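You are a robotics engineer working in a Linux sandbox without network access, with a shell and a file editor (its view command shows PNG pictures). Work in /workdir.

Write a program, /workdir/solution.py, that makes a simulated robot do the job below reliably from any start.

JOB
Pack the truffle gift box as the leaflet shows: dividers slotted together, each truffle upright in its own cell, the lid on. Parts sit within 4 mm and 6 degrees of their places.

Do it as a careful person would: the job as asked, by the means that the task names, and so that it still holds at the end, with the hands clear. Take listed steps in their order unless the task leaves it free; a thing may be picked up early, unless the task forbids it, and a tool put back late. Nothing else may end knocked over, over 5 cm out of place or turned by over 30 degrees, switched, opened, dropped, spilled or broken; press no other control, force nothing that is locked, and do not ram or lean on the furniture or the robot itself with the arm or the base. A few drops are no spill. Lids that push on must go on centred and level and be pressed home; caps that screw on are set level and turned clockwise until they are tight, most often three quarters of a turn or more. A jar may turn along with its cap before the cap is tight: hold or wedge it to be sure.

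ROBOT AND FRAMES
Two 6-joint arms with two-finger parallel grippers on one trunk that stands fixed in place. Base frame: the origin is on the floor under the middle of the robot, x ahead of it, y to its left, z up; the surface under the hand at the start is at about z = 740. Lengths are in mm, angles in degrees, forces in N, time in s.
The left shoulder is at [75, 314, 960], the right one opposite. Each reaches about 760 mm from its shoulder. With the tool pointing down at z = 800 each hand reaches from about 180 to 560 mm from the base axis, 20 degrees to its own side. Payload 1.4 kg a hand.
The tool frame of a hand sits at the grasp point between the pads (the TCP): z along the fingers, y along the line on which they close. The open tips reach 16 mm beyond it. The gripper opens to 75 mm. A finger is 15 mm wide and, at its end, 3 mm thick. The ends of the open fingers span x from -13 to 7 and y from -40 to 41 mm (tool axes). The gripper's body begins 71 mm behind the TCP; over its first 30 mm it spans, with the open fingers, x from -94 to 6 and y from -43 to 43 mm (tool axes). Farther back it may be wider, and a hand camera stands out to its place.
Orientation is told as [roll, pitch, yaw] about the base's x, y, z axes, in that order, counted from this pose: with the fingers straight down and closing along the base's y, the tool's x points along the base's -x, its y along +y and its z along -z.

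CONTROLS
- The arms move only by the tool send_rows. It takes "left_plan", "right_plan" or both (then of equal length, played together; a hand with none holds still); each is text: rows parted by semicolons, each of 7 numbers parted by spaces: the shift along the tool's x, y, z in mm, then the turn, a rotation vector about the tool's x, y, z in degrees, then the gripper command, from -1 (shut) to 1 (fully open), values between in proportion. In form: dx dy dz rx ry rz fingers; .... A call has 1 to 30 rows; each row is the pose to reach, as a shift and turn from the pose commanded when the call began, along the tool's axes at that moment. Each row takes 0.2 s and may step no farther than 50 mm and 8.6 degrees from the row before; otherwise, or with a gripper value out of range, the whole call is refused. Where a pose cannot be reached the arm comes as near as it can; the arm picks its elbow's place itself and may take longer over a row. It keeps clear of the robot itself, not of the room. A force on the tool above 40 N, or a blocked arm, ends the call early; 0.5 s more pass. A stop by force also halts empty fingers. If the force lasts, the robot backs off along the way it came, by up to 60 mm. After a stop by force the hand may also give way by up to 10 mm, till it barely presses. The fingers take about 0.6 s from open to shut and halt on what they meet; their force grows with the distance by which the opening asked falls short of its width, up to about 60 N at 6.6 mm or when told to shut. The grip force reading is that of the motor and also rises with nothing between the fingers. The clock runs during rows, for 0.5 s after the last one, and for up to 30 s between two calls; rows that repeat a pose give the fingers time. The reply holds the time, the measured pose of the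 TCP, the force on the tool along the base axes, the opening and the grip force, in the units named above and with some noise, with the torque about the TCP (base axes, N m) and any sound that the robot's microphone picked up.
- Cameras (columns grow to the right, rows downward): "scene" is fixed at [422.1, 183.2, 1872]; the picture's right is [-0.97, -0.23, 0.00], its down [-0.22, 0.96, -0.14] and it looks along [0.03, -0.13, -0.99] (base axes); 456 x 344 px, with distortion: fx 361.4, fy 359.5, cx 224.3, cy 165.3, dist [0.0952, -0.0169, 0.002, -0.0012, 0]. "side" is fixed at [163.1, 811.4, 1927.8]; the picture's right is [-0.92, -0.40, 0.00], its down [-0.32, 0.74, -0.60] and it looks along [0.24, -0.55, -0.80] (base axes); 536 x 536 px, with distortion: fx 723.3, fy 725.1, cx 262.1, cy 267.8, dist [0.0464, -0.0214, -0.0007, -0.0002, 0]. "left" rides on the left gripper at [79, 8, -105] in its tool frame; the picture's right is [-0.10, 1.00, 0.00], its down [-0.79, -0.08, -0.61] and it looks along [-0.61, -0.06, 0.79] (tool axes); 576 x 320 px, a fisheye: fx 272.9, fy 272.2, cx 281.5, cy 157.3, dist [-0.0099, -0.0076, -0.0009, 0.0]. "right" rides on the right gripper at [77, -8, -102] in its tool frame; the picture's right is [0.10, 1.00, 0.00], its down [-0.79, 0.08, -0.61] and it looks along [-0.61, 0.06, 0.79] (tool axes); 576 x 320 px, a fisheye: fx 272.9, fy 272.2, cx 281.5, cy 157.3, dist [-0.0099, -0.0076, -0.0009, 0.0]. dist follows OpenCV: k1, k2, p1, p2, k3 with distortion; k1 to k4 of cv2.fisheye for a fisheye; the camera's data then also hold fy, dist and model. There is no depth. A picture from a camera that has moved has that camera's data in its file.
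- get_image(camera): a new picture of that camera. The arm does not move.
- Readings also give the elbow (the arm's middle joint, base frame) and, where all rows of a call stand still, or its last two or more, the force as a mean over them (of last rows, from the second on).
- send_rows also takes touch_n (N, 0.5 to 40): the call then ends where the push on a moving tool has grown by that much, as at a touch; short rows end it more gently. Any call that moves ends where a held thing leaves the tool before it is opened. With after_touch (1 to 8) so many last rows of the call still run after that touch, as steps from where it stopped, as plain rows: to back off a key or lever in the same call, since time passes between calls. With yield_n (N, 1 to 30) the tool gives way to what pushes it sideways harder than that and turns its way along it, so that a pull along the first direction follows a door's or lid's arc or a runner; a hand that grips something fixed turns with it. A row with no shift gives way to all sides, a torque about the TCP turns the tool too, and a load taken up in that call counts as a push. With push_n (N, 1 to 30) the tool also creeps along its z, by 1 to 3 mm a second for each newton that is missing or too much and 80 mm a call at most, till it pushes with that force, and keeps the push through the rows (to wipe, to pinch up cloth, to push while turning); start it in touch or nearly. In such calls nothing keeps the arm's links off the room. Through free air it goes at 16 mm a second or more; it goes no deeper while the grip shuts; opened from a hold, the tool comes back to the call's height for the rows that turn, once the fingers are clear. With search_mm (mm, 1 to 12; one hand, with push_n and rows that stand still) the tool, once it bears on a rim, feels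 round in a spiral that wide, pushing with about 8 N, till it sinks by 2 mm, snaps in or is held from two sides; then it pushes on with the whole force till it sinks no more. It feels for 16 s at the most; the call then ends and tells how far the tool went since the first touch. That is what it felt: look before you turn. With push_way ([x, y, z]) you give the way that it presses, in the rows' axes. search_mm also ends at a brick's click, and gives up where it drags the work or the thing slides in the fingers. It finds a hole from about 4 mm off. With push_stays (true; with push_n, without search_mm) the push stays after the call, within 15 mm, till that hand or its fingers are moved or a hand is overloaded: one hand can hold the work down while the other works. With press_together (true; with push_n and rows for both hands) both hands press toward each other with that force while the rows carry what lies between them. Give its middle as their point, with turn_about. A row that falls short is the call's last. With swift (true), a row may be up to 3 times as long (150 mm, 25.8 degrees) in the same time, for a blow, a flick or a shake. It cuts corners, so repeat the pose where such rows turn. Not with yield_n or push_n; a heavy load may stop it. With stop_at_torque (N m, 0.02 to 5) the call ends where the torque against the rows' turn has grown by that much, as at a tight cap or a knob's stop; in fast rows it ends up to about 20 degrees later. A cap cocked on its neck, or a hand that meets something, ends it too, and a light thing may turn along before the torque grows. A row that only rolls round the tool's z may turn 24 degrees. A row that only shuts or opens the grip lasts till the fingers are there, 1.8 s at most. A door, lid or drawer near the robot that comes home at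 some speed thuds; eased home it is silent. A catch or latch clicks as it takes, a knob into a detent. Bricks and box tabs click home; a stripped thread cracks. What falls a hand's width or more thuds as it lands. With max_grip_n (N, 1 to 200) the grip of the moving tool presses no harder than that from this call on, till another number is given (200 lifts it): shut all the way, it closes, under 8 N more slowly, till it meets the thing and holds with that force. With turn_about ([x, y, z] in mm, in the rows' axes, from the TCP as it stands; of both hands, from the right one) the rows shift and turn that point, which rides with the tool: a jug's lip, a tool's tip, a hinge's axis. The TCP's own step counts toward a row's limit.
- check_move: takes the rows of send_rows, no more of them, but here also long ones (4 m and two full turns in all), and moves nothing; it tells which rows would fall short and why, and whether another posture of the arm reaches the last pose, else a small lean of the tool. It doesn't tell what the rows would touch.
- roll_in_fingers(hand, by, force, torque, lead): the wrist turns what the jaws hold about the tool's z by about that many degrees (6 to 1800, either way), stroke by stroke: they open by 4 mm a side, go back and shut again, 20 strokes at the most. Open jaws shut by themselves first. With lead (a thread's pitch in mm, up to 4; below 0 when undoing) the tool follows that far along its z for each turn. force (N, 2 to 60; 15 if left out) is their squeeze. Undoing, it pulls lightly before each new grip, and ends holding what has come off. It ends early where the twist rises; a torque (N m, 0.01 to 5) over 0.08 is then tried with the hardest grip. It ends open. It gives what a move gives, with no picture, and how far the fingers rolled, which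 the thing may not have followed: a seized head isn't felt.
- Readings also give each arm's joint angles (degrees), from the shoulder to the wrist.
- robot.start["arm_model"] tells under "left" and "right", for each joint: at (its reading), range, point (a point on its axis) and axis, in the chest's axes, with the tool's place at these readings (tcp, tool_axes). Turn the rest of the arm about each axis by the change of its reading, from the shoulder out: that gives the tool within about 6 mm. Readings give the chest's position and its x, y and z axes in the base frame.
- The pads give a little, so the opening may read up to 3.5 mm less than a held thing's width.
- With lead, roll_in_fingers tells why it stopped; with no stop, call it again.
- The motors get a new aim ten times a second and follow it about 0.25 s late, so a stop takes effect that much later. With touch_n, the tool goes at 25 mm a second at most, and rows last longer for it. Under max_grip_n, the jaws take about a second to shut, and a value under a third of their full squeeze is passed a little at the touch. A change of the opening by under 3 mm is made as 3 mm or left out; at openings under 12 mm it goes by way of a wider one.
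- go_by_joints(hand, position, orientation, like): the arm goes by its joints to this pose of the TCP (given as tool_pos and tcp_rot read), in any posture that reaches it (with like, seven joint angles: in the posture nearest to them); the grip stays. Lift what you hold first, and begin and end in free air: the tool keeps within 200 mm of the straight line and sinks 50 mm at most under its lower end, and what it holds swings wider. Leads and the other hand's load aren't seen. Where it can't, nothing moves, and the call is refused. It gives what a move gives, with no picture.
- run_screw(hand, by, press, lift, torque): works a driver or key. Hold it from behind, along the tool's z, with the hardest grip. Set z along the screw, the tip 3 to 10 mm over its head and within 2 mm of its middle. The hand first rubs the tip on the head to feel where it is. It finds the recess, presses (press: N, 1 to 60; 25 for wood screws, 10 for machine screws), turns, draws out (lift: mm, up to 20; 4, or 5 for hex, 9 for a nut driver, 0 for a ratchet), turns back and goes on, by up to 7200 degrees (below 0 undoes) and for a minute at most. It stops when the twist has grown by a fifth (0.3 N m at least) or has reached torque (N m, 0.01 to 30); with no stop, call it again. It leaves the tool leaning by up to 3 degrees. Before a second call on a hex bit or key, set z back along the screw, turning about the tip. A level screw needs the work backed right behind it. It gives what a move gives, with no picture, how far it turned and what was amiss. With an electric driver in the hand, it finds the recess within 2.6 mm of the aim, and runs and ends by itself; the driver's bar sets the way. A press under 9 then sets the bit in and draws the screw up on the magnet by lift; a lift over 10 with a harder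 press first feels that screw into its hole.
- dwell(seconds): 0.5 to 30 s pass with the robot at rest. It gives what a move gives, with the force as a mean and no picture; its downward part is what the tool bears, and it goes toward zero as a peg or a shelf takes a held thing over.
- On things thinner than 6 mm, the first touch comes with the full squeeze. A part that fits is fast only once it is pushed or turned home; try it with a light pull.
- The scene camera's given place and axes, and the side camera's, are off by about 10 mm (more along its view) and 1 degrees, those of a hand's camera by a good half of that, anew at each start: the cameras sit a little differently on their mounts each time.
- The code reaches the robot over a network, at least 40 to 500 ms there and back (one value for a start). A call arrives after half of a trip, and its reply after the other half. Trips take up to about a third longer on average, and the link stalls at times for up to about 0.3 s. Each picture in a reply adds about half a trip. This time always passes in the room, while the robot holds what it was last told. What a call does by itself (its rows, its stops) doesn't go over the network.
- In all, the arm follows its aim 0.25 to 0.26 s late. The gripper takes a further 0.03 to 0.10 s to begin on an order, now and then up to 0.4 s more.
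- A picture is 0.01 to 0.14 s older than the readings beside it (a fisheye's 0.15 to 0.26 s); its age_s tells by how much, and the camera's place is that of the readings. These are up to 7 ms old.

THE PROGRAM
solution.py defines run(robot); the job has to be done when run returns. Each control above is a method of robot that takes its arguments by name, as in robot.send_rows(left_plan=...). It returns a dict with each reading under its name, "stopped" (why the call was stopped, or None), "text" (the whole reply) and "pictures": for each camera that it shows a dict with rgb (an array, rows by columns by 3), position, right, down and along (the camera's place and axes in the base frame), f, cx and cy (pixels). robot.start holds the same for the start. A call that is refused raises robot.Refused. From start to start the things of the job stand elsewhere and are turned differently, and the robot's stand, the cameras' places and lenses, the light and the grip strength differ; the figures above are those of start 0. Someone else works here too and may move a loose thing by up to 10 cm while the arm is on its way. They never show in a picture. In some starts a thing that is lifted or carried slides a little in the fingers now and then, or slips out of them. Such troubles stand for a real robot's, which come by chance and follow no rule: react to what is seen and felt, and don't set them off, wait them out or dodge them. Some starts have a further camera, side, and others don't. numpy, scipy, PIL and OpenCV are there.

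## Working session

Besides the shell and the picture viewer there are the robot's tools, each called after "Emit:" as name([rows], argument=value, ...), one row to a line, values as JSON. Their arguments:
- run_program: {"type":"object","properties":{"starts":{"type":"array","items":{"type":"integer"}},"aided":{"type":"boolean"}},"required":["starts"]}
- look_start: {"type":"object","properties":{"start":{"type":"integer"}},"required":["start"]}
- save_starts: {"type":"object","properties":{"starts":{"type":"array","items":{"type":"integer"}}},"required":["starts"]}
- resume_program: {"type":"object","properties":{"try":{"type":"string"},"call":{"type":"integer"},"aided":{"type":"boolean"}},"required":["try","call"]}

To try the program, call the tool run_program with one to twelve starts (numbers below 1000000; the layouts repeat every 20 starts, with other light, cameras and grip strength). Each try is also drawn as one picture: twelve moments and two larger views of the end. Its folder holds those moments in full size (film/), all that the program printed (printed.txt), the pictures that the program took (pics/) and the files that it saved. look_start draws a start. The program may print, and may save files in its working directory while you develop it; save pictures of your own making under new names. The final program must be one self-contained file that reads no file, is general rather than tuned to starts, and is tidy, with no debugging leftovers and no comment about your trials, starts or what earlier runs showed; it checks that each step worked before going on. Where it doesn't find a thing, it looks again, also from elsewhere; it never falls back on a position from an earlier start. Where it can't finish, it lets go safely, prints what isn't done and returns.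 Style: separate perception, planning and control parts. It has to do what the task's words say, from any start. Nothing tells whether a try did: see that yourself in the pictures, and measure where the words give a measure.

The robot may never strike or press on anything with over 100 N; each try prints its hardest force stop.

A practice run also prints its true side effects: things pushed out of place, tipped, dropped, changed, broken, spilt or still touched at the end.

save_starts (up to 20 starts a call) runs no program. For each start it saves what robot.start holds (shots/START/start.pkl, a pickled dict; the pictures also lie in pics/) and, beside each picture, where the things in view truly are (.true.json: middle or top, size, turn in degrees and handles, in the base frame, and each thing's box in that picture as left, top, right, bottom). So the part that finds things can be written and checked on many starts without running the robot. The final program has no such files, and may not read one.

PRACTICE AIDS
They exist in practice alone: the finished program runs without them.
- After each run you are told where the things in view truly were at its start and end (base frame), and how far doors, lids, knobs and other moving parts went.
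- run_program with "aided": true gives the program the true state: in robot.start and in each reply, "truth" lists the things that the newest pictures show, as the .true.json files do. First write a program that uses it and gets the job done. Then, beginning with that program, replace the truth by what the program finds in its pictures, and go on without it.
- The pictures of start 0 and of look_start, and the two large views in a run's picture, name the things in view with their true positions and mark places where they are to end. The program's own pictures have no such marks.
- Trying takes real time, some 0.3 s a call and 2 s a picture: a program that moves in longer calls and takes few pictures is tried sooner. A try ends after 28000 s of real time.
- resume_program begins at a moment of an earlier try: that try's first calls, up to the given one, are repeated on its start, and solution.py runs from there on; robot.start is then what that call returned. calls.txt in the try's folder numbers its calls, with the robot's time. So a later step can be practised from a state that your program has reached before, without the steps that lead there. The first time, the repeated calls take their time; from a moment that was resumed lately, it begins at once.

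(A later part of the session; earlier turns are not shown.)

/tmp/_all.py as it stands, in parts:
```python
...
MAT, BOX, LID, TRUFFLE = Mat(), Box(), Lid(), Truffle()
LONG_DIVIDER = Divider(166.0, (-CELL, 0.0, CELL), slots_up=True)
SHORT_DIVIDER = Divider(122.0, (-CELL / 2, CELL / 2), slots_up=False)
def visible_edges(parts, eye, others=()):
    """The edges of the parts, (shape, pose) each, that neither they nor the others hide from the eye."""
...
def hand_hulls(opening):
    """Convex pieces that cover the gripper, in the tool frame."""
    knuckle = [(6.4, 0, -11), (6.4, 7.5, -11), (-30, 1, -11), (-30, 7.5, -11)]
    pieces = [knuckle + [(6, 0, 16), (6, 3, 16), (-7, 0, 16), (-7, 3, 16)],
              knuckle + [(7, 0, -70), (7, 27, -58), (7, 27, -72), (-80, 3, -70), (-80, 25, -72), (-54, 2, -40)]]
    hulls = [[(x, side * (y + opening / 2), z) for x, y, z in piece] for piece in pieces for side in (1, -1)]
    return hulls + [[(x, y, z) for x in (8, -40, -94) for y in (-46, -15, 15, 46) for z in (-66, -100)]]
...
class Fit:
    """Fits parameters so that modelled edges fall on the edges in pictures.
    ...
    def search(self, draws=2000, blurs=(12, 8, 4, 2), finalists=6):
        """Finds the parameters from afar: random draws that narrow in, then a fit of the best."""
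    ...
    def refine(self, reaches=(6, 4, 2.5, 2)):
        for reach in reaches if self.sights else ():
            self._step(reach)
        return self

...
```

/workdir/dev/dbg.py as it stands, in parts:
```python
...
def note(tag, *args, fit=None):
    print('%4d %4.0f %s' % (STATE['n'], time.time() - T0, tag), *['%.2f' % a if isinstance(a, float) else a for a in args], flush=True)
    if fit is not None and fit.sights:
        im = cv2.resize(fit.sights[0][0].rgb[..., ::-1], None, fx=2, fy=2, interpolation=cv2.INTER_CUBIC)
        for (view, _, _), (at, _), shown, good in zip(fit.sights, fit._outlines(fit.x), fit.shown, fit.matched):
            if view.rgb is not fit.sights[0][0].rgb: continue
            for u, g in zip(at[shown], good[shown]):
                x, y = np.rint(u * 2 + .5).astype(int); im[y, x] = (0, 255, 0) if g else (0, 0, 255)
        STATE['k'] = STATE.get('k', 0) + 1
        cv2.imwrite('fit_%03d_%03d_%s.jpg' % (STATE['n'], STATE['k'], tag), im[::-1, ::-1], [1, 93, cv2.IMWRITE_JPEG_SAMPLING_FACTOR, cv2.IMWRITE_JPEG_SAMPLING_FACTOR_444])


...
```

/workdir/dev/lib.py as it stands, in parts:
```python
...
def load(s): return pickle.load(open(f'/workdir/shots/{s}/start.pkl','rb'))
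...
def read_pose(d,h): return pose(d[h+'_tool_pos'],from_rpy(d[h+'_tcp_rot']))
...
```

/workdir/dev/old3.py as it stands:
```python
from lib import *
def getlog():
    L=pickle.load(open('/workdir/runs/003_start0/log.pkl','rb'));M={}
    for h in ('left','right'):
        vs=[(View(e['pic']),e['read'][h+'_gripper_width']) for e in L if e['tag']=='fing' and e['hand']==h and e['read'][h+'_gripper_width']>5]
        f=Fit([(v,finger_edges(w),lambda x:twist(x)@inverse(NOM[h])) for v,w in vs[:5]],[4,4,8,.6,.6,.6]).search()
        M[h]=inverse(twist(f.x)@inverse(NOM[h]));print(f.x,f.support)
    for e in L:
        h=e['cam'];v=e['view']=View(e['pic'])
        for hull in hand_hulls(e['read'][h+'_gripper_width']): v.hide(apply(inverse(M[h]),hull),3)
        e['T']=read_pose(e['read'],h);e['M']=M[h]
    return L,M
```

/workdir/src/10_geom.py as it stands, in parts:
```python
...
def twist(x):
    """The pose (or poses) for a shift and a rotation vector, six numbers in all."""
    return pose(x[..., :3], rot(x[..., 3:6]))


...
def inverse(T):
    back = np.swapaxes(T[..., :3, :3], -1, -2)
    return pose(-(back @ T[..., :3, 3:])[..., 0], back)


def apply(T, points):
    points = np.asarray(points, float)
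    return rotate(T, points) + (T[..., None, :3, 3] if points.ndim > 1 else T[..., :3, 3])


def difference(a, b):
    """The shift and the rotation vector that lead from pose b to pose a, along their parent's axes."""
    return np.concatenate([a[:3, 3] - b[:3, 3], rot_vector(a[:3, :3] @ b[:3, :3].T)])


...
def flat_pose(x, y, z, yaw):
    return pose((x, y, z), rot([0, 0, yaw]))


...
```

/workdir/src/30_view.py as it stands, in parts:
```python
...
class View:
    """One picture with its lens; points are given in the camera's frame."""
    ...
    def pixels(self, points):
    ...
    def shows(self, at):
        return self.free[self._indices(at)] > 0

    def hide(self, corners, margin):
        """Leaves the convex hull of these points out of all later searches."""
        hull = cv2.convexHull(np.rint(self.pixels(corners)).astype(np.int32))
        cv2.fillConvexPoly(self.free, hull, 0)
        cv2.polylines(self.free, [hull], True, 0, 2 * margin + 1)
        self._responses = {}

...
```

```bash
cd /workdir; ls runs/006_start8 runs/006_start5; cat runs/006_start8/printed.txt; cat dev/mont.py dev/crop.py dev/t4.py
```

```text
runs/006_start5:
calls.txt
film
film.png
fit_017_001_locate.jpg
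fit_019_002_locate.jpg
fit_021_003_locate.jpg
fit_023_004_locate.jpg
fit_025_005_locate.jpg
fit_027_006_locate.jpg
fit_029_007_locate.jpg
fit_032_008_locate.jpg
fit_034_009_locate.jpg
fit_036_010_locate.jpg
fit_038_011_locate.jpg
fit_040_012_locate.jpg
fit_042_013_locate.jpg
fit_044_014_locate.jpg
log.pkl
pics
printed.txt
solution.py

runs/006_start8:
calls.txt
film
film.png
fit_017_001_locate.jpg
fit_019_002_locate.jpg
fit_021_003_locate.jpg
fit_023_004_locate.jpg
fit_025_005_locate.jpg
fit_027_006_locate.jpg
fit_029_007_locate.jpg
fit_032_008_locate.jpg
fit_034_009_locate.jpg
fit_036_010_locate.jpg
fit_038_011_locate.jpg
fit_040_012_locate.jpg
fit_042_013_locate.jpg
fit_044_014_locate.jpg
log.pkl
pics
printed.txt
solution.py
   2    2 move right [ 289.6 -300.   859.6] [-0.4  0.  -0.4 -0.3  0.1  0. ] [-1.9  0.6  0.5] 19.90 None
   4    4 move right [ 289.6 -300.3  859.6] [-0.4 -0.3 -0.4 -0.3  0.1 -0.1] [0.  0.4 0.8] 44.90 None
   6    5 move right [ 289.6 -300.3  859.5] [-0.4 -0.3 -0.5 -0.3  0.1 -0.1] [-0.1 -0.3 -0.1] 75.00 None
   7    7 mount right 0.99 [-4.9   3.05 -6.23 -0.33 -0.29  0.67]
   9    9 move left [289.3 300.2 860.3] [-0.7  0.2  0.3 -0.2  0.  -0.1] [ 0.6 -0.2  0.6] 19.70 None
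  11   11 move left [289.8 300.4 860.4] [-0.2  0.4  0.4 -0.2  0.  -0.1] [-2.3 -1.1  0.1] 44.70 None
  13   13 move left [289.8 300.4 860.4] [-0.2  0.4  0.4 -0.2  0.  -0.1] [-0.4 -0.9  0.7] 74.80 None
  14   14 mount left 1.00 [-1.97  2.55 -2.86 -0.37 -0.17 -0.37]
  15   23 overview {'left': array([583.07, 331.63, 740.  ]), 'right': array([ 577.18, -289.06,  740.  ]), 'lid': array([ 640.14, -292.12,  748.  ]), 'box': array([547.93,  37.23, 740.  ])}
  16   26 move left [471.5 325.3 865.3] [-1.77  0.31  0.3   0.02 -0.3  -0.16] [-5.7 -0.5  0. ] 74.80 None
  17   27 locate left Mat 0.71 [-7.9  24.62  4.63 -1.47 -1.76  1.37]
  17   27 learn left [ 1.46 -1.63  0.3   5.9   5.32 -1.57 -0.01  0.04  0.02] 0.41
  18   29 move left [493.3  397.88 866.27] [ 2.14  0.31  1.29  0.19 -0.02  0.44] [-4.6 -1.7 -0.1] 74.80 None
  19   30 locate left Mat 0.98 [ 1.66  0.55  0.1   0.16 -0.55  0.25]
  19   30 learn left [ 1.76 -2.04 -1.08  6.42  6.1  -1.47 -1.39 -2.26 -1.49] 0.66
  20   31 move left [567.23 353.42 864.98] [ 0.7  -0.38 -0.07 -0.42  0.06 -0.54] [-5.6  0.6 -0.9] 74.80 None
  21   33 locate left Mat 0.96 [ 5.75 -7.74 -0.45 -0.19  0.89 -0.06]
  21   33 learn left [ 1.98 -2.65 -5.27  6.62  4.92 -1.42 -4.47  0.04 -3.8 ] 3.28
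  22   34 move left [624.82 351.19 863.38] [-2.81 -0.6  -1.72 -0.03  0.71 -0.14] [ 4.9  1.2 -0.8] 74.80 None
  23   35 locate left Mat 0.65 [ 2.01 -0.13 -0.11 -1.45 -0.57  0.23]
  23   35 learn left [ 2.03 -2.72 -5.12  6.9   5.08 -1.74 -1.39 -0.05  0.17] 3.22
  24   37 move left [505.35 288.52 866.39] [ 2.03 -1.53  1.45  0.02 -0.27 -0.22] [-3.1  0.5 -0.8] 74.80 None
  25   38 locate left Mat 0.95 [-1.45 -3.3  -0.02 -1.12  0.78 -0.5 ]
  25   38 learn left [ 1.95 -2.44 -4.73  7.66  4.59 -2.    2.12  3.09  0.39] 3.18
  25   38 mat [579.15 346.78 740.  ] -2.83
  26   41 move left [501.33  63.19 858.3 ] [-2.55  2.23 -1.7   0.31 -0.01  0.71] [-5.8  2.9  0.3] 74.80 None
  27   42 locate left Box 0.84 [-13.98  -0.99  -0.54   0.58   0.38  -0.35]
  27   42 box [544.69  50.86 740.  ] -81.21
  28   43 move left [544.87  51.09 819.61] [ 0.19  0.23 -0.41  0.08  0.16  0.14] [-2.3  0.3  1.1] 74.80 None
  29   44 locate left Box 0.86 [-0.56  0.81  0.11 -0.42 -0.04  0.16]
  29   44 box [545.41  51.54 740.  ] -81.10
  30   47 move left [293.17 299.19 860.08] [ 3.21 -0.84  0.09  0.1  -0.14  0.17] [ 3.9 -0.7 -0.1] 74.80 None
  31   48 move right [ 465.2 -291.8  867.1] [-2.   -0.41  2.1   0.   -0.1  -0.21] [-4.2  0.2  0.4] 75.00 None
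  32   49 locate right Mat 0.95 [ 3.61 13.33 -1.01  3.92  0.05 -5.34]
  32   49 learn right [ -5.29  -0.06   0.01 -22.52  -0.29   2.84   0.    -0.01  -0.  ] 1.32
  33   51 move right [ 499.89 -230.45  863.68] [ 1.2  -0.81 -1.41  0.39 -0.19  0.41] [-1.4 -1.  -0.5] 75.00 None
  34   52 locate right Mat 1.00 [ 0.32 -0.63  0.05 -0.93 -0.65 -0.37]
  34   52 learn right [ -5.31  -0.74  -1.66 -23.16  -0.59   2.46  -0.51  -3.85  -1.76] 1.33
  35   54 move right [ 570.31 -280.85  865.6 ] [-0.31 -0.29  0.58 -0.62 -0.04 -0.49] [-3.  0.  0.] 75.00 None
  36   55 locate right Mat 1.00 [ 4.52  0.3  -0.18 -0.46 -1.2  -0.39]
  36   55 learn right [ -5.47  -0.98  -1.01 -23.5    0.71   2.23  -2.7    0.63   0.69] 3.01
  37   56 move right [ 632.81 -276.68  862.35] [ 0.23  0.74 -2.42 -0.16  0.63  0.21] [ 3.   0.6 -0.2] 75.00 None
  38   57 locate right Mat 0.92 [ 4.7   3.95  0.23  0.59 -1.41 -0.18]
  38   58 learn right [ -5.65  -0.79   0.42 -23.33   1.29   2.18  -2.68  -1.71   1.16] 3.62
  39   59 move right [ 507.6  -331.37  865.63] [ 0.74 -0.63  0.5  -0.02 -0.29 -0.01] [-4.   1.3 -0.3] 75.00 None
  40   60 locate right Mat 1.00 [-0.62 -4.98 -0.25 -0.58  0.36 -0.43]
  40   61 learn right [ -5.69  -0.56   0.93 -23.67   1.41   2.04   0.19   4.9    0.7 ] 3.83
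  40   61 mat [ 584.21 -277.36  740.  ] -0.95
  41   63 move right [496.68   6.89 854.36] [-7.05 -0.06 -4.1  -0.39  1.19  0.54] [ 6.2  4.2 -0.1] 75.00 None
  42   64 locate right Box 0.38 [ -5.46 -38.12   0.74   2.99   0.37   2.78]
  42   64 box [547.93  37.23 740.  ] -80.67
  43   65 move right [553.75  43.06 829.16] [ 7.17  6.65  8.33  1.48 -2.13 -0.03] [-1.9 -1.6  1.7] 75.00 None
  44   66 locate right Box 0.90 [-10.86  -5.36  -0.55  15.85   0.78  -2.21]
  44   66 box [540.88  47.07 740.  ] -81.22
  45   68 move right [ 287.02 -300.48  860.84] [-2.88 -0.55  1.15 -0.71  0.81 -0.44] [ 0.3 -0.5 -1.4] 75.00 None
import sys,cv2,numpy as np,glob,os
# mont.py out scale cols files...
out,sc,cols=sys.argv[1],float(sys.argv[2]),int(sys.argv[3])
ims=[]
for f in sys.argv[4:]:
    im=cv2.imread(f)
    if im.shape[:2]==(320,576): im=im[::-1,::-1]
    im=cv2.resize(im,None,fx=sc,fy=sc,interpolation=cv2.INTER_CUBIC if sc>1 else cv2.INTER_AREA)
    cv2.putText(im,os.path.basename(f)[:-4],(4,14),0,0.5,(0,255,255),1);ims.append(im)
H=max(i.shape[0] for i in ims);W=max(i.shape[1] for i in ims)
ims=[cv2.copyMakeBorder(i,0,H-i.shape[0],0,W-i.shape[1],0) for i in ims]
while len(ims)%cols: ims.append(ims[0]*0)
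cv2.imwrite(out,np.vstack([np.hstack(ims[i:i+cols]) for i in range(0,len(ims),cols)]))
import sys,cv2,numpy as np
# crop.py out scale cols file:x0,y0,x1,y1 ... (hand pictures are turned by 180 first)
out,sc,cols=sys.argv[1],float(sys.argv[2]),int(sys.argv[3]);ims=[]
for a in sys.argv[4:]:
    f,b=a.split(':');x0,y0,x1,y1=map(int,b.split(','));im=cv2.imread(f)
    if im.shape[:2]==(320,576): im=im[::-1,::-1]
    im=cv2.resize(im[y0:y1,x0:x1],None,fx=sc,fy=sc,interpolation=cv2.INTER_CUBIC);ims.append(im)
H=max(i.shape[0] for i in ims);W=max(i.shape[1] for i in ims)
ims=[cv2.copyMakeBorder(i,0,H-i.shape[0],0,W-i.shape[1],0) for i in ims]
while len(ims)%cols: ims.append(ims[0]*0)
cv2.imwrite(out,np.vstack([np.hstack(ims[i:i+cols]) for i in range(0,len(ims),cols)]))
from old3 import *
from scipy.optimize import least_squares
L,M=getlog()
B=flat_pose(381,0,740,-73)
PARTS={'box':[(BOX,B)],'lmat':[(MAT,flat_pose(582,350,740,0))]+[(TRUFFLE,flat_pose(x,y,748,0)) for x in (468,528,588) for y in (263,321,379,437)]+[(LONG_DIVIDER,flat_pose(x,350,748,90)) for x in (658,698)],
 'rmat':[(MAT,flat_pose(582,-275,740,0)),(LID,flat_pose(643.5,-275,748,90))]+[(SHORT_DIVIDER,flat_pose(x,-275,748,90)) for x in (448,483,518)]}
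D={};ims={}
for i,e in enumerate(L):
    parts=PARTS.get(e['tag']) or (PARTS['box'] if 48<=i<=67 and i not in(64,65) else None)
    if not parts: continue
    v=e['view'];T=e['T'];x=None
    for it in range(2):
        C=T@(np.eye(4) if x is None else inverse(twist(x)))@e['M']
        E_=visible_edges(parts,C[:3,3])
        f=Fit([(v,E_,lambda x:inverse(e['M'])@twist(x)@inverse(T))],[8,8,6,3,3,3])
        if x is None: f.search()
        else: f.x=x;f.refine((3,2))
        x=f.x
    D[i]=T@inverse(twist(x));e['sup']=f.support;v._responses={}
    ims[i]=draw(v,apply(inverse(D[i]@e['M']),E_.points),1.6)
pickle.dump(D,open('/tmp/D.pkl','wb'))
sheet([ims[k] for k in (7,11,15,24,35,42)],2)
for h,side in (('left',1),('right',-1)):
    K=Kinematics(side);ids=[i for i in D if L[i]['hand']==h]
    Q={i:K.solve(L[i]['T'])[0] for i in ids}
    def r(x,show=False):
        out=[]
        for i in ids:
            T=shift(*x[12:15])@K.forward(Q[i]+x[:6]+x[6:12]*K.loads(Q[i]))@shift(*x[15:18])
            d=np.r_[D[i][:3,3]-T[:3,3],rot_vector(D[i][:3,:3]@T[:3,:3].T)]
            if show: print(i,round(L[i]['sup'],2),d)
            out+=[d/[.7,.7,.7,.3,.3,.3]]
        return np.r_[np.ravel(out),x[:12]/5,x[12:]/20]
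    s=least_squares(r,np.zeros(18),loss='soft_l1');print(s.x);r(s.x,True)
```

```bash
cd /workdir; python dev/mont.py /tmp/a.png 0.85 2 runs/006_start8/fit_017* runs/006_start8/fit_021* runs/006_start8/fit_023* runs/006_start8/fit_025* runs/006_start8/fit_042* runs/006_start8/fit_044*; grep -v move runs/006_start5/printed.txt | cut -c1-150
```

```text
   7    7 mount right 0.99 [-2.75  0.99  0.8   0.41 -0.11  0.14]
  14   14 mount left 0.98 [ 2.51 -4.5  -3.72 -0.8  -0.25 -0.19]
  15   22 overview {'left': array([584.26, 383.13, 740.  ]), 'right': array([ 604.7 , -246.54,  740.  ]), 'lid': array([ 667.23, -249.79,  748.  ]), '
  17   27 locate left Mat 0.90 [-45.24 -22.97   1.     0.51  -0.23  -2.06]
  17   27 learn left [-1.98 -0.53  0.1  -8.59  0.29  0.37 -0.   -0.01 -0.01] 0.50
  19   30 locate left Mat 0.88 [32.56  3.88  0.03 -0.29 -0.03  0.31]
  19   30 learn left [ -1.78  -0.52  -0.77  -7.88  -0.43   0.24 -16.98  -4.75  -1.64] 16.06
  21   33 locate left Mat 0.93 [-19.48  -2.69   0.6   -0.15   0.2    0.03]
  21   33 learn left [-1.68 -0.77 -2.41 -7.62 -0.64  0.24 12.62  0.17 -2.29] 22.53
  23   35 locate left Mat 0.81 [-10.91   0.15   0.58  -0.95  -0.45   0.04]
  23   35 learn left [-1.48 -0.75 -1.98 -6.44 -0.19  0.14  8.64  0.27 -0.12] 25.27
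  25   38 locate left Mat 0.86 [26.38 -1.44  0.66 -1.22  0.7  -0.33]
  25   38 learn left [ -1.35  -0.34  -0.82  -5.6   -0.28  -0.02 -20.75   2.81   1.22] 20.45
  25   38 mat [551.36 358.45 740.  ] 0.58
  27   42 locate left Box 0.83 [ 15.46 -28.4   -0.57   2.48   0.43  -0.4 ]
  27   42 box [582.71   1.97 740.  ] -64.07
  29   45 locate left Box 0.81 [ 3.07 -0.17 -0.2  -3.23  0.3   0.06]
  29   45 box [583.91  -0.87 740.  ] -64.27
  32   50 locate right Mat 0.81 [  6.65 -19.51  -2.93  -2.03   2.76   1.85]
  32   50 learn right [ 1.54  2.85 -0.53  7.42 -7.99 -2.27 -0.   -0.08 -0.04] 0.71
  34   52 locate right Mat 0.98 [-30.25  -8.89  -0.18  -0.43  -3.68   0.63]
  34   52 learn right [ 2.26  0.65 -2.77  9.18 -2.49 -2.26 14.3   1.85 -1.79] 15.07
  36   56 locate right Mat 0.94 [-11.02  -4.24  -0.32  -0.85  -2.87   0.12]
  36   56 learn right [ 2.46 -0.35 -3.39  9.75 -0.26 -2.45  7.11  1.37 -0.88] 18.89
  38   58 locate right Mat 0.91 [-6.23  3.62  0.6  -0.26 -3.59  0.31]
  38   58 learn right [ 2.55 -0.34 -0.78 10.18  1.41 -2.48  5.05 -1.69  1.71] 20.54
  40   61 locate right Mat 0.94 [-7.03 -9.82 -0.14 -1.14 -0.03 -0.49]
  40   61 learn right [ 2.52 -0.07  0.06 10.32  0.93 -2.72  5.86  8.12  0.82] 22.13
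  40   61 mat [ 589.12 -274.71  740.  ] -2.34
  42   64 locate right Box 0.48 [ 21.59   9.51  -5.86 -11.73   0.59   0.66]
  42   64 box [619.37  13.4  740.  ] -69.35
  44   67 locate right Box 0.37 [-7.74  3.04  2.4   8.09 -0.7  -0.72]
  44   67 box [619.37  13.4  740.  ] -69.35
```

View /tmp/a.png

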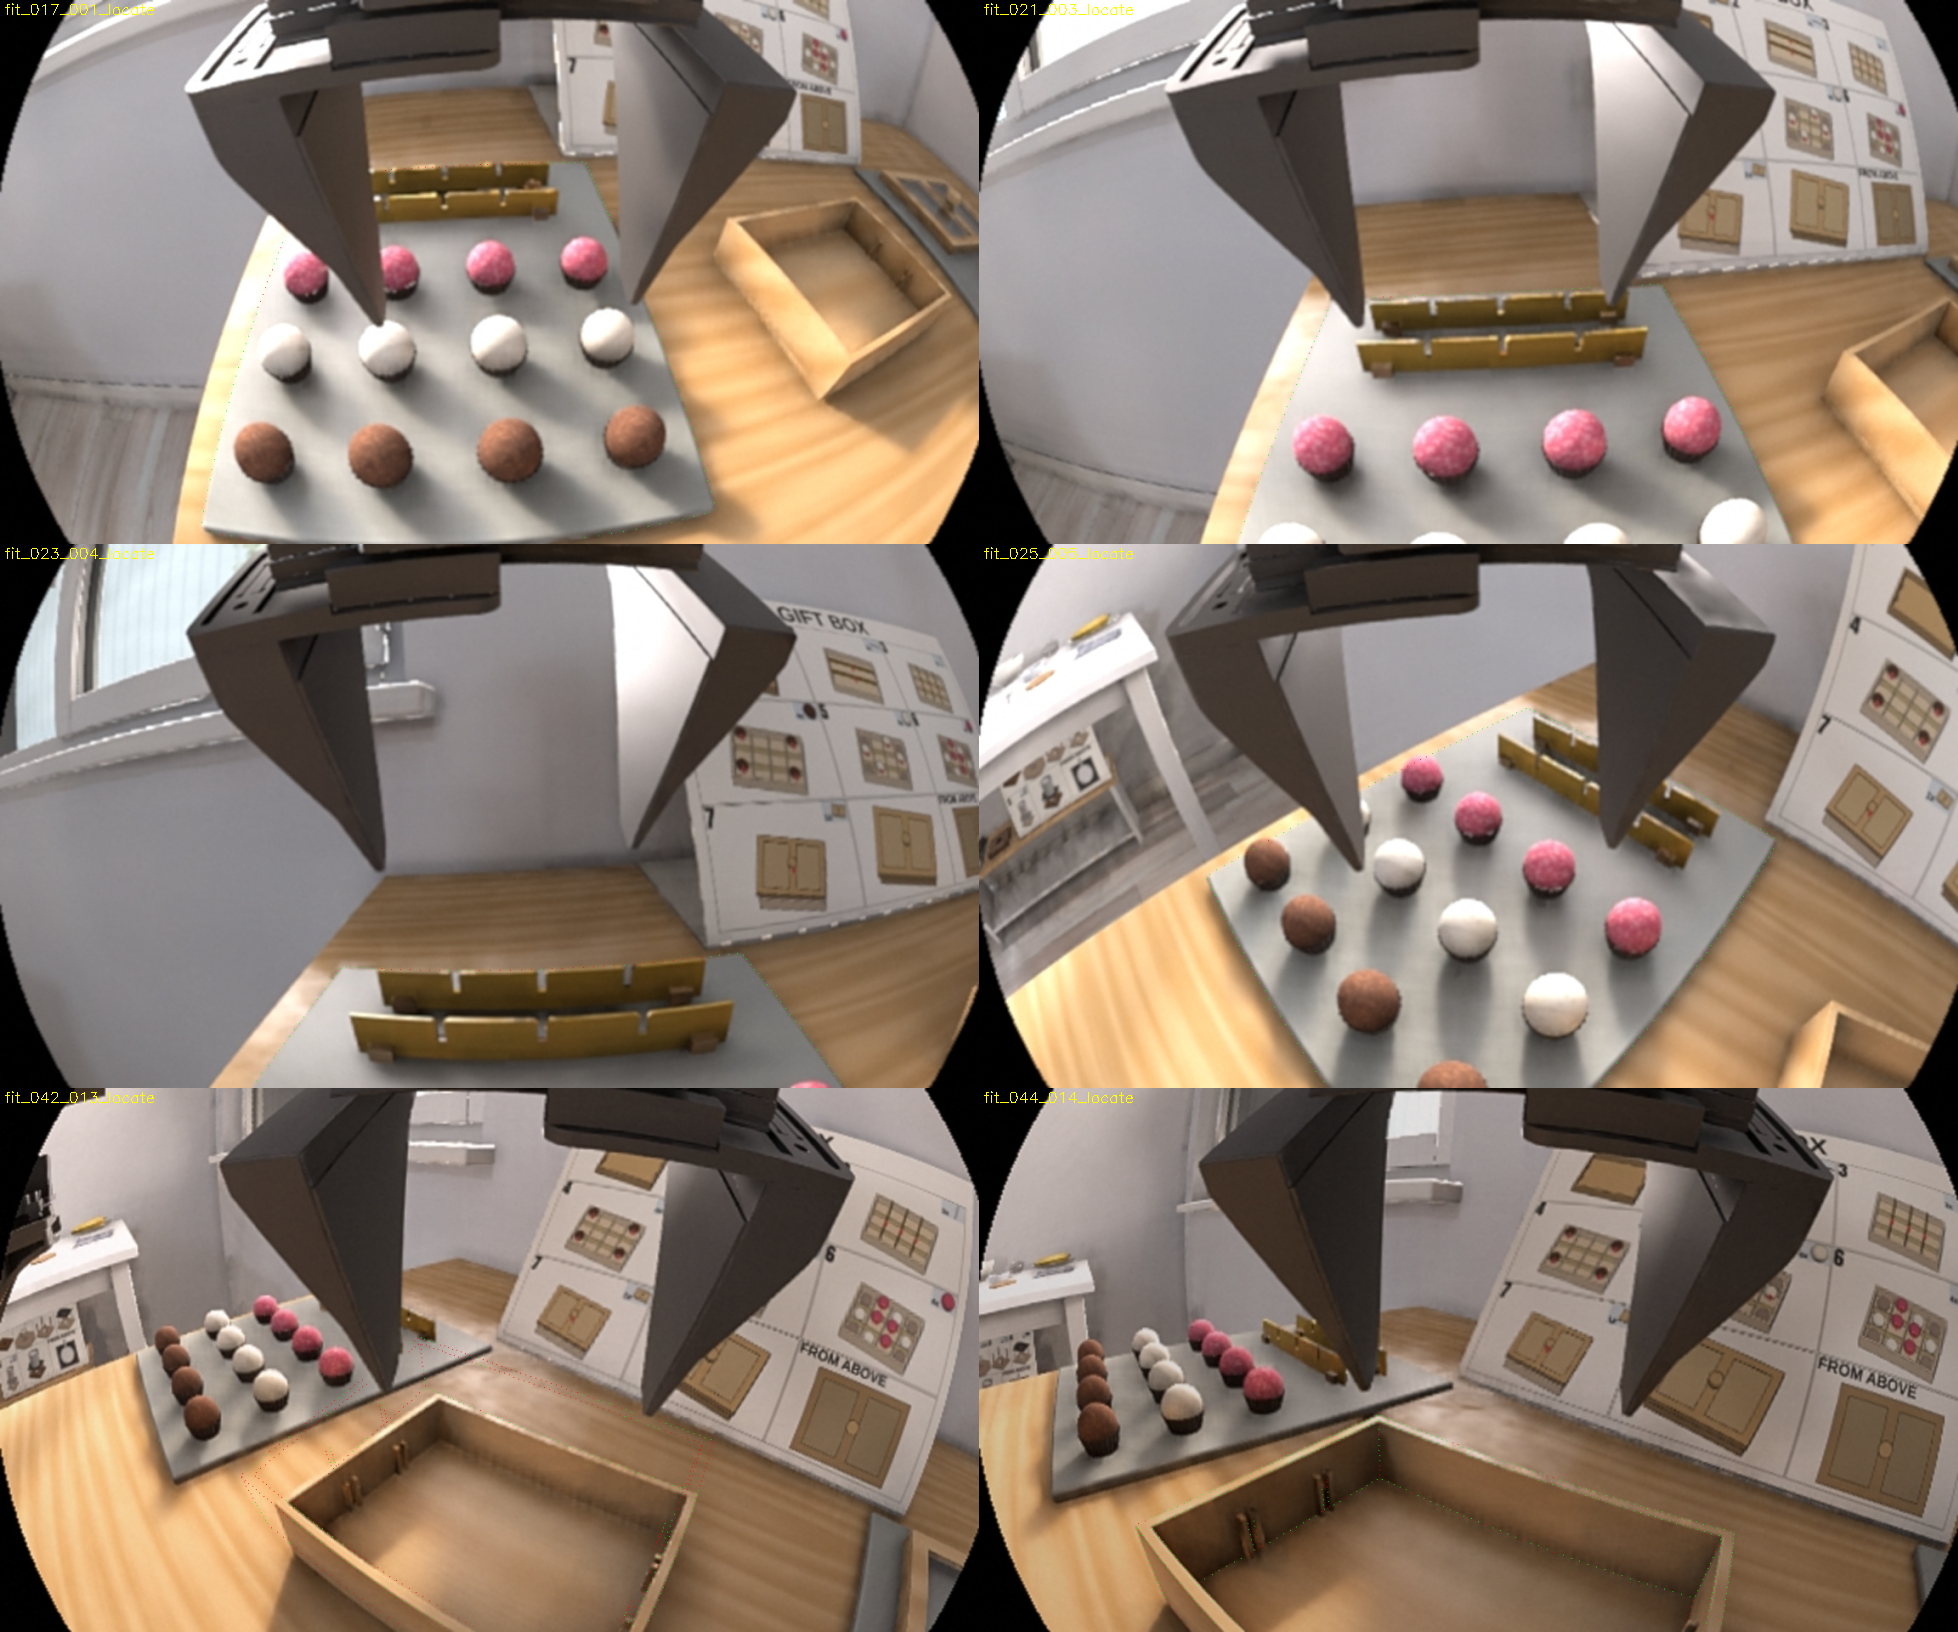

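```bash
cd /workdir; sed -i 's/x, y = np.rint(u \* 2 + .5).astype(int); im\[y, x\] = /x, y = np.rint(u * 2 + .5).astype(int); im[y:y + 2, x:x + 2] = /' dev/dbg.py; python dev/mont.py /tmp/a.png 0.85 2 runs/006_start5/fit_017* runs/006_start5/fit_019* runs/006_start5/fit_021* runs/006_start5/fit_032* runs/006_start5/fit_034* runs/006_start5/fit_042*; python - <<'E'
import pickle,json
L=pickle.load(open('/workdir/runs/006_start5/log.pkl','rb'))
for e in L:
    if e['cam']=='scene':
        for t in e['truth']: print(t)
E
```

```text
{'name': 'gift box', 'centre': [584.0, 2.0, 759.0], 'size': [177.0, 135.0, 39.0], 'yaw': -65.0, 'tilt': 0, 'foot_top_z': [740.0, 779.0]}
{'name': 'long divider', 'centre': [649.0, 358.0, 759.0], 'size': [166.0, 2.0, 22.0], 'yaw': -90.0, 'tilt': 0, 'foot_top_z': [748.0, 770.0]}
{'name': 'long divider', 'centre': [689.0, 358.0, 759.0], 'size': [166.0, 2.0, 22.0], 'yaw': -90.0, 'tilt': 0, 'foot_top_z': [748.0, 770.0]}
{'name': 'short divider', 'centre': [448.0, -275.0, 759.0], 'size': [122.0, 2.0, 22.0], 'yaw': -90.0, 'tilt': 0, 'foot_top_z': [748.0, 770.0]}
{'name': 'short divider', 'centre': [483.0, -275.0, 759.0], 'size': [122.0, 2.0, 22.0], 'yaw': -90.0, 'tilt': 0, 'foot_top_z': [748.0, 770.0]}
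{'name': 'short divider', 'centre': [518.0, -275.0, 759.0], 'size': [122.0, 2.0, 22.0], 'yaw': -90.0, 'tilt': 0, 'foot_top_z': [748.0, 770.0]}
{'name': 'carob truffle', 'centre': [459.0, 446.0, 763.0], 'size': [30.0, 30.0, 30.0], 'yaw': -90.0, 'tilt': 0, 'foot_top_z': [748.0, 778.0]}
{'name': 'carob truffle', 'centre': [459.0, 388.0, 763.0], 'size': [30.0, 30.0, 30.0], 'yaw': -90.0, 'tilt': 0, 'foot_top_z': [748.0, 778.0]}
{'name': 'carob truffle', 'centre': [458.0, 330.0, 763.0], 'size': [30.0, 30.0, 30.0], 'yaw': -90.0, 'tilt': 0, 'foot_top_z': [748.0, 778.0]}
{'name': 'carob truffle', 'centre': [458.0, 272.0, 763.0], 'size': [30.0, 30.0, 30.0], 'yaw': -90.0, 'tilt': 0, 'foot_top_z': [748.0, 778.0]}
{'name': 'coconut truffle', 'centre': [519.0, 445.0, 763.0], 'size': [30.0, 30.0, 30.0], 'yaw': -90.0, 'tilt': 0, 'foot_top_z': [748.0, 778.0]}
{'name': 'coconut truffle', 'centre': [519.0, 387.0, 763.0], 'size': [30.0, 30.0, 30.0], 'yaw': -90.0, 'tilt': 0, 'foot_top_z': [748.0, 778.0]}
{'name': 'coconut truffle', 'centre': [518.0, 329.0, 763.0], 'size': [30.0, 30.0, 30.0], 'yaw': -90.0, 'tilt': 0, 'foot_top_z': [748.0, 778.0]}
{'name': 'coconut truffle', 'centre': [518.0, 271.0, 763.0], 'size': [30.0, 30.0, 30.0], 'yaw': -90.0, 'tilt': 0, 'foot_top_z': [748.0, 778.0]}
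{'name': 'raspberry truffle', 'centre': [579.0, 445.0, 763.0], 'size': [30.0, 30.0, 30.0], 'yaw': -90.0, 'tilt': 0, 'foot_top_z': [748.0, 778.0]}
{'name': 'raspberry truffle', 'centre': [579.0, 387.0, 763.0], 'size': [30.0, 30.0, 30.0], 'yaw': -90.0, 'tilt': 0, 'foot_top_z': [748.0, 778.0]}
```

View /tmp/a.png

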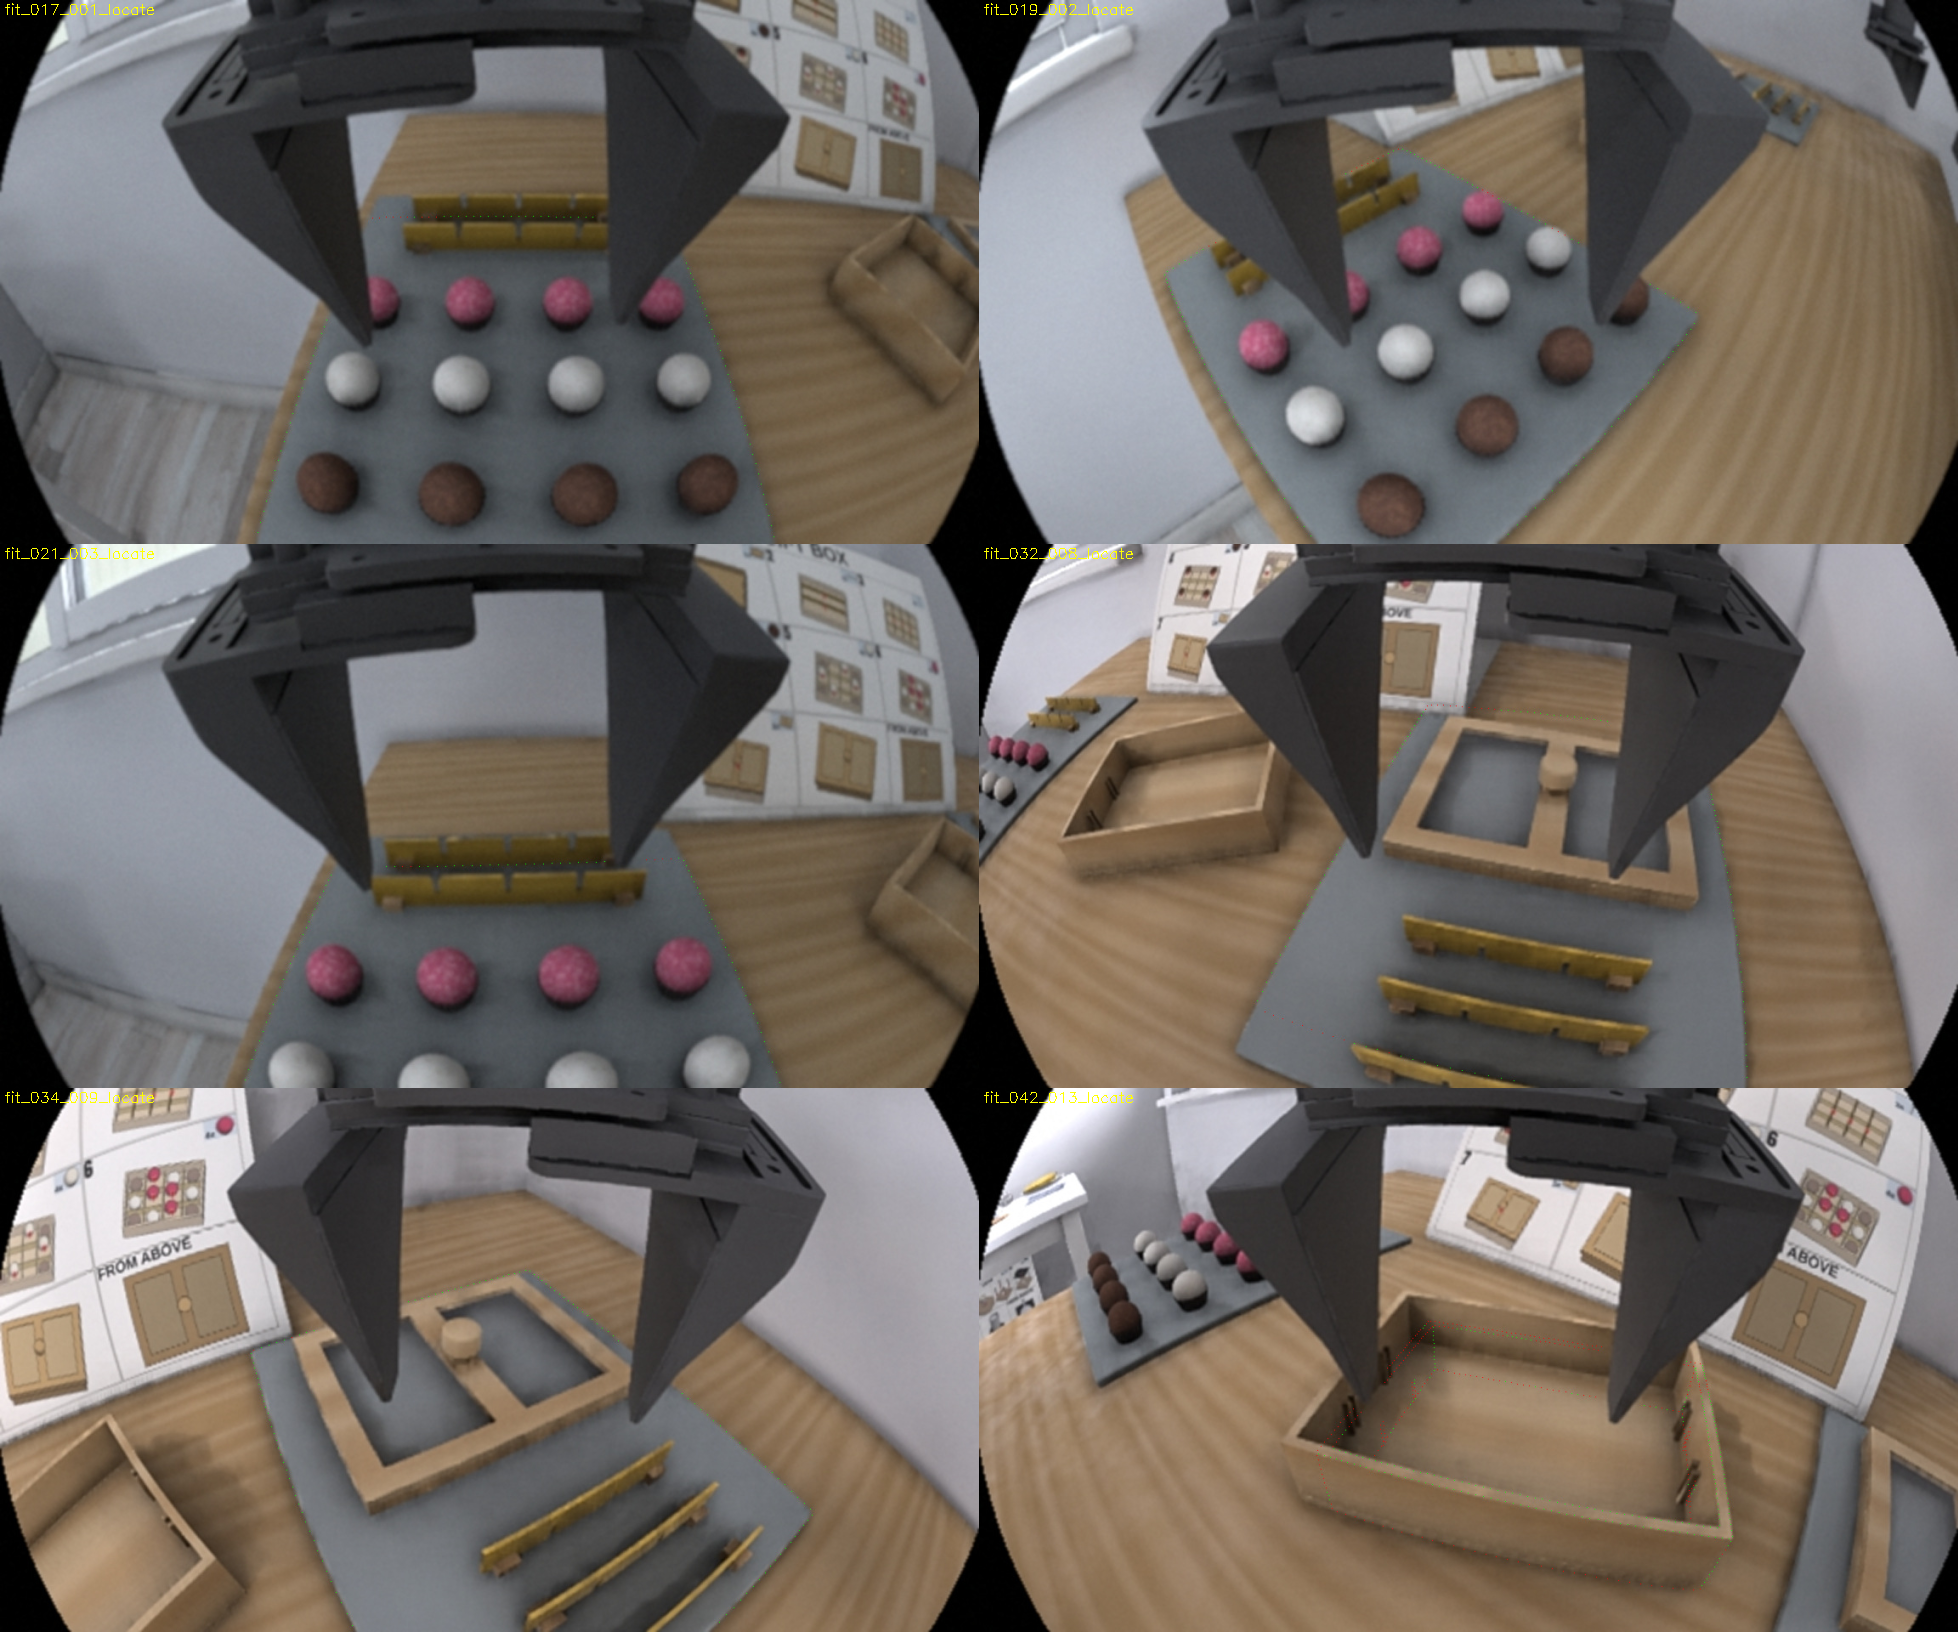

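```bash
cd /workdir; cat >> dev/lib.py <<'E'
KIND={'gift box':BOX,'long divider':LONG_DIVIDER,'short divider':SHORT_DIVIDER}
def true_things(log):
    """all things ever listed, by rounded position (for static scenes)"""
    out={}
    for e in log:
        for t in e['truth'] or []:
            out[(t['name'],tuple(t['centre']))]=t
    return list(out.values())
def true_part(t):
    n=t['name'];sh=KIND.get(n) or (TRUFFLE if 'truffle' in n else LID if 'lid' in n else None)
    return sh and (sh,flat_pose(*t['centre'][:2],t['foot_top_z'][0],t['yaw']))
def logged_view(e):
    v=View(e['pic']);st=e['state'][e['cam']]
    for hull in hand_hulls(e['read'][e['cam']+'_gripper_width']): v.hide(apply(inverse(st['mount']),hull),3)
    v.pose=st['pose']@st['mount'];return v
E
cat > dev/t6.py <<'E'
from lib import *
OUT={}
for s in (8,11,13,5):
    L=pickle.load(open(f'/workdir/runs/006_start{s}/log.pkl','rb'))
    T=true_things(L);parts=[p for p in map(true_part,T) if p]
    if s==8: print([(t['name'],t['centre'],t['yaw']) for t in T if 'truffle' not in t['name']])
    ims=[]
    for e in L:
        if e['n']<17: continue
        h=e['cam'];v=logged_view(e);M=e['state'][h]['mount'];R=read_pose(e['read'],h);x=None
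        P=[p for p in parts if np.linalg.norm(p[1][:3,3]-R[:3,3])<330]
        for it in range(2):
            C=R@(np.eye(4) if x is None else inverse(twist(x)))@M
            E_=visible_edges(P,C[:3,3]);E_=E_[v.shows(v.pixels(apply(inverse(C),E_.points)))]
            f=Fit([(v,E_,lambda x:inverse(M)@twist(x)@inverse(R))],[8,8,6,3,3,3])
            if x is None: f.search(draws=8000)
            else: f.x=x;f.refine((3,2))
            x=f.x
        D=R@inverse(twist(x));OUT[s,e['n']]=dict(h=h,D=D,R=R,M=M,sup=f.support,dev=f.deviation)
        print(s,e['n'],h,round(f.support,2),difference(D,R),f.deviation,flush=True)
pickle.dump(OUT,open('/tmp/D6.pkl','wb'))
E
cd dev; time python t6.py
```

```text
[('gift box', [546.0, 52.0, 759.0], -80.0), ('long divider', [653.0, 345.0, 759.0], -92.0), ('long divider', [693.0, 344.0, 759.0], -92.0), ('short divider', [448.0, -275.0, 759.0], -90.0), ('short divider', [483.0, -275.0, 759.0], -90.0), ('short divider', [518.0, -275.0, 759.0], -90.0)]
8 17 left 0.74 [-1.27 -0.84  1.07 -1.8   1.54 -4.34] [0.18 0.17 0.25 0.05 0.07 0.03]
8 19 left 0.82 [ 1.75 -3.73 -0.43 -2.03  1.15 -4.02] [0.23 0.29 0.31 0.12 0.11 0.06]
8 21 left 0.73 [-2.11  1.34 -1.91 -0.77  1.85 -4.23] [0.21 0.26 0.29 0.1  0.09 0.04]
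8 23 left 0.77 [-1.88  1.83 -6.4   1.03  2.55 -4.01] [0.44 0.64 0.38 0.3  0.22 0.1 ]
8 25 left 0.72 [-3.74  0.63  0.35 -1.4   2.6  -3.99] [0.21 0.3  0.22 0.11 0.08 0.05]
8 27 left 0.84 [-0.31  5.87 -3.01  0.91  1.82 -4.05] [0.24 0.27 0.26 0.11 0.14 0.07]
8 29 left 0.87 [-0.43  5.75 -4.81  1.57  1.5  -4.22] [0.12 0.14 0.1  0.09 0.11 0.06]
8 32 right 0.97 [ 0.09 -0.1   4.54 -0.47 -6.19  1.6 ] [0.33 0.72 0.39 0.35 0.2  0.12]
8 34 right 0.89 [-1.52  2.65  2.38  0.06 -5.74  1.6 ] [0.46 0.26 0.3  0.12 0.25 0.06]
8 36 right 0.25 [ 0.23 -1.85 -0.43 -0.36  0.01  0.  ] [4.01 5.49 5.82 2.55 2.67 2.72]
8 38 right 0.0 [0. 0. 0. 0. 0. 0.] [8. 8. 6. 3. 3. 3.]
8 40 right 0.95 [ 0.56  1.4   2.12 -0.61 -5.71  1.94] [0.82 0.77 0.46 0.4  0.43 0.09]
8 42 right 0.3 [ 4.89 22.28 10.66  4.76 -9.22  1.49] [0.42 0.42 0.62 0.17 0.23 0.13]
8 44 right 0.88 [ 1.46 17.41 25.9   3.15 -7.68  1.43] [0.13 0.16 0.14 0.07 0.09 0.05]
11 17 left 0.79 [-0.09 -1.61  1.23  0.13  1.04  0.81] [0.19 0.34 0.32 0.14 0.08 0.05]
11 19 left 0.87 [-0.66 -1.91  0.89  0.24  1.34  0.83] [0.24 0.32 0.37 0.14 0.11 0.05]
11 21 left 0.86 [-0.4  -0.09 -0.9   0.13  1.11  1.13] [0.28 0.39 0.29 0.14 0.11 0.07]
11 23 left 0.89 [-0.95 -0.68 -3.09 -0.32  1.35  0.86] [0.33 0.51 0.38 0.21 0.14 0.07]
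11 25 left 0.86 [-0.05  1.72  0.05  0.34  0.85  0.96] [0.3  0.35 0.47 0.13 0.13 0.07]
11 27 left 0.87 [-0.03  3.   -0.93  1.46  0.81  1.13] [0.27 0.19 0.29 0.08 0.15 0.04]
11 29 left 0.87 [-1.37  1.65 -2.83  1.35  1.04  0.84] [0.15 0.12 0.12 0.06 0.1  0.04]
11 32 right 0.83 [ 0.2  -0.57  1.87 -1.39 -2.12  1.98] [0.21 0.18 0.34 0.07 0.11 0.04]
11 34 right 0.75 [-1.43  1.5   0.93 -1.82 -2.52  1.82] [0.39 0.21 0.3  0.09 0.2  0.06]
11 36 right 0.77 [-3.26  1.4   3.42 -1.82 -1.88  1.21] [0.62 1.04 1.15 0.16 0.22 0.17]
11 38 right 0.77 [ 0.1   5.22  3.16 -2.28 -1.36  0.89] [4.15 2.85 3.17 0.58 0.8  0.74]
11 40 right 0.83 [ 0.5   2.12  0.73 -1.32 -2.47  2.14] [0.96 0.84 0.53 0.45 0.51 0.11]
11 42 right 0.76 [-1.01  4.76  2.19 -0.96 -2.72  1.28] [0.13 0.49 0.19 0.19 0.08 0.07]
11 44 right 0.8 [-0.98  4.36  2.96 -1.3  -2.73  1.19] [0.11 0.16 0.1  0.08 0.07 0.05]
13 17 left 0.66 [-0.17 -0.6   2.87 -3.14  0.16  0.3 ] [0.24 0.43 0.38 0.18 0.08 0.07]
13 19 left 0.76 [-0.08 -2.21  1.25 -3.03  0.12  0.73] [0.27 0.31 0.37 0.13 0.13 0.06]
13 21 left 0.7 [-1.21  0.74  1.36 -2.59  0.21  0.13] [0.22 0.39 0.34 0.18 0.11 0.07]
13 23 left 0.56 [-2.48  2.07 -1.38 -2.36  0.31 -0.74] [0.51 0.64 0.41 0.31 0.29 0.12]
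13 25 left 0.77 [-0.37  1.2   2.09 -2.26  0.5   0.75] [0.23 0.3  0.33 0.12 0.11 0.05]
13 27 left 0.89 [-2.6   5.24 -2.68 -1.37  1.67  0.25] [0.21 0.3  0.3  0.15 0.14 0.07]
13 29 left 0.7 [-3.28  5.36 -3.48 -1.08  1.04 -0.41] [0.13 0.14 0.12 0.08 0.1  0.04]
13 32 right 0.97 [-0.3  -0.08  2.02  0.56 -2.23  0.55] [0.37 0.79 0.38 0.39 0.23 0.13]
13 34 right 0.85 [-0.68  0.39  2.12  0.79 -2.12  0.57] [0.41 0.22 0.31 0.1  0.21 0.05]
13 36 right 0.76 [-1.23  1.84  3.36  0.46 -2.18  0.93] [0.84 1.65 1.46 0.19 0.29 0.21]
13 38 right 0.78 [-2.38 16.55 -3.69  0.53 -2.89 -0.58] [5.58 4.23 3.54 0.53 0.85 0.96]
13 40 right 0.91 [-0.69  1.23  1.85  0.48 -2.25  0.71] [0.98 0.9  0.55 0.47 0.51 0.1 ]
13 42 right 0.79 [-3.03  3.28  2.17  1.05 -1.61  1.02] [0.13 0.27 0.18 0.11 0.08 0.06]
13 44 right 0.78 [-2.82  1.22  2.86  0.88 -1.6   0.84] [0.09 0.13 0.11 0.06 0.06 0.05]
5 17 left 0.71 [-0.89  0.62  2.87 -0.2  -2.14 -1.96] [0.2  0.38 0.3  0.17 0.08 0.06]
5 19 left 0.78 [ 1.05 -0.25  2.17 -0.18 -1.78 -1.63] [0.25 0.36 0.38 0.15 0.12 0.06]
5 21 left 0.76 [-0.64  1.08  3.45  0.27 -1.51 -1.46] [0.23 0.41 0.32 0.18 0.1  0.07]
5 23 left 0.71 [-1.79  2.42  4.37  0.43 -0.83 -1.39] [0.42 0.76 0.44 0.33 0.21 0.1 ]
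5 25 left 0.8 [-0.97  0.45  3.25 -0.64 -1.11 -1.67] [0.29 0.3  0.43 0.13 0.14 0.06]
5 27 left 0.83 [ 1.45 -2.65  3.38 -0.21 -1.6  -1.82] [0.28 0.27 0.26 0.12 0.17 0.07]
5 29 left 0.74 [-0.8  -0.08  0.94  0.05 -1.63 -1.85] [0.14 0.1  0.12 0.06 0.12 0.04]
5 32 right 0.89 [-0.46 -1.15 -0.87 -0.87  2.06  1.9 ] [0.19 0.19 0.3  0.07 0.1  0.03]
5 34 right 0.89 [-1.8  -1.91 -0.74 -1.29  2.45  1.99] [0.38 0.19 0.31 0.07 0.21 0.05]
5 36 right 0.83 [-1.68  1.12 -3.55 -1.36  2.5   1.87] [0.5  0.67 1.07 0.13 0.13 0.11]
5 38 right 0.87 [-1.6   1.82 -7.8  -1.88  2.36  1.16] [3.75 2.44 3.64 0.58 0.63 0.53]
5 40 right 0.89 [-0.37  4.32 -2.11 -0.57  1.86  2.28] [0.98 0.84 0.54 0.44 0.51 0.1 ]
5 42 right 0.58 [-23.87 -12.71 -21.81  -6.71   6.93   1.16] [0.15 0.45 0.34 0.15 0.12 0.08]
5 44 right 0.82 [-8.03 -9.65 -9.27 -2.91  1.47  1.94] [0.09 0.15 0.11 0.08 0.07 0.05]
real	0m31.497s
user	0m29.480s
sys	0m2.120s
```

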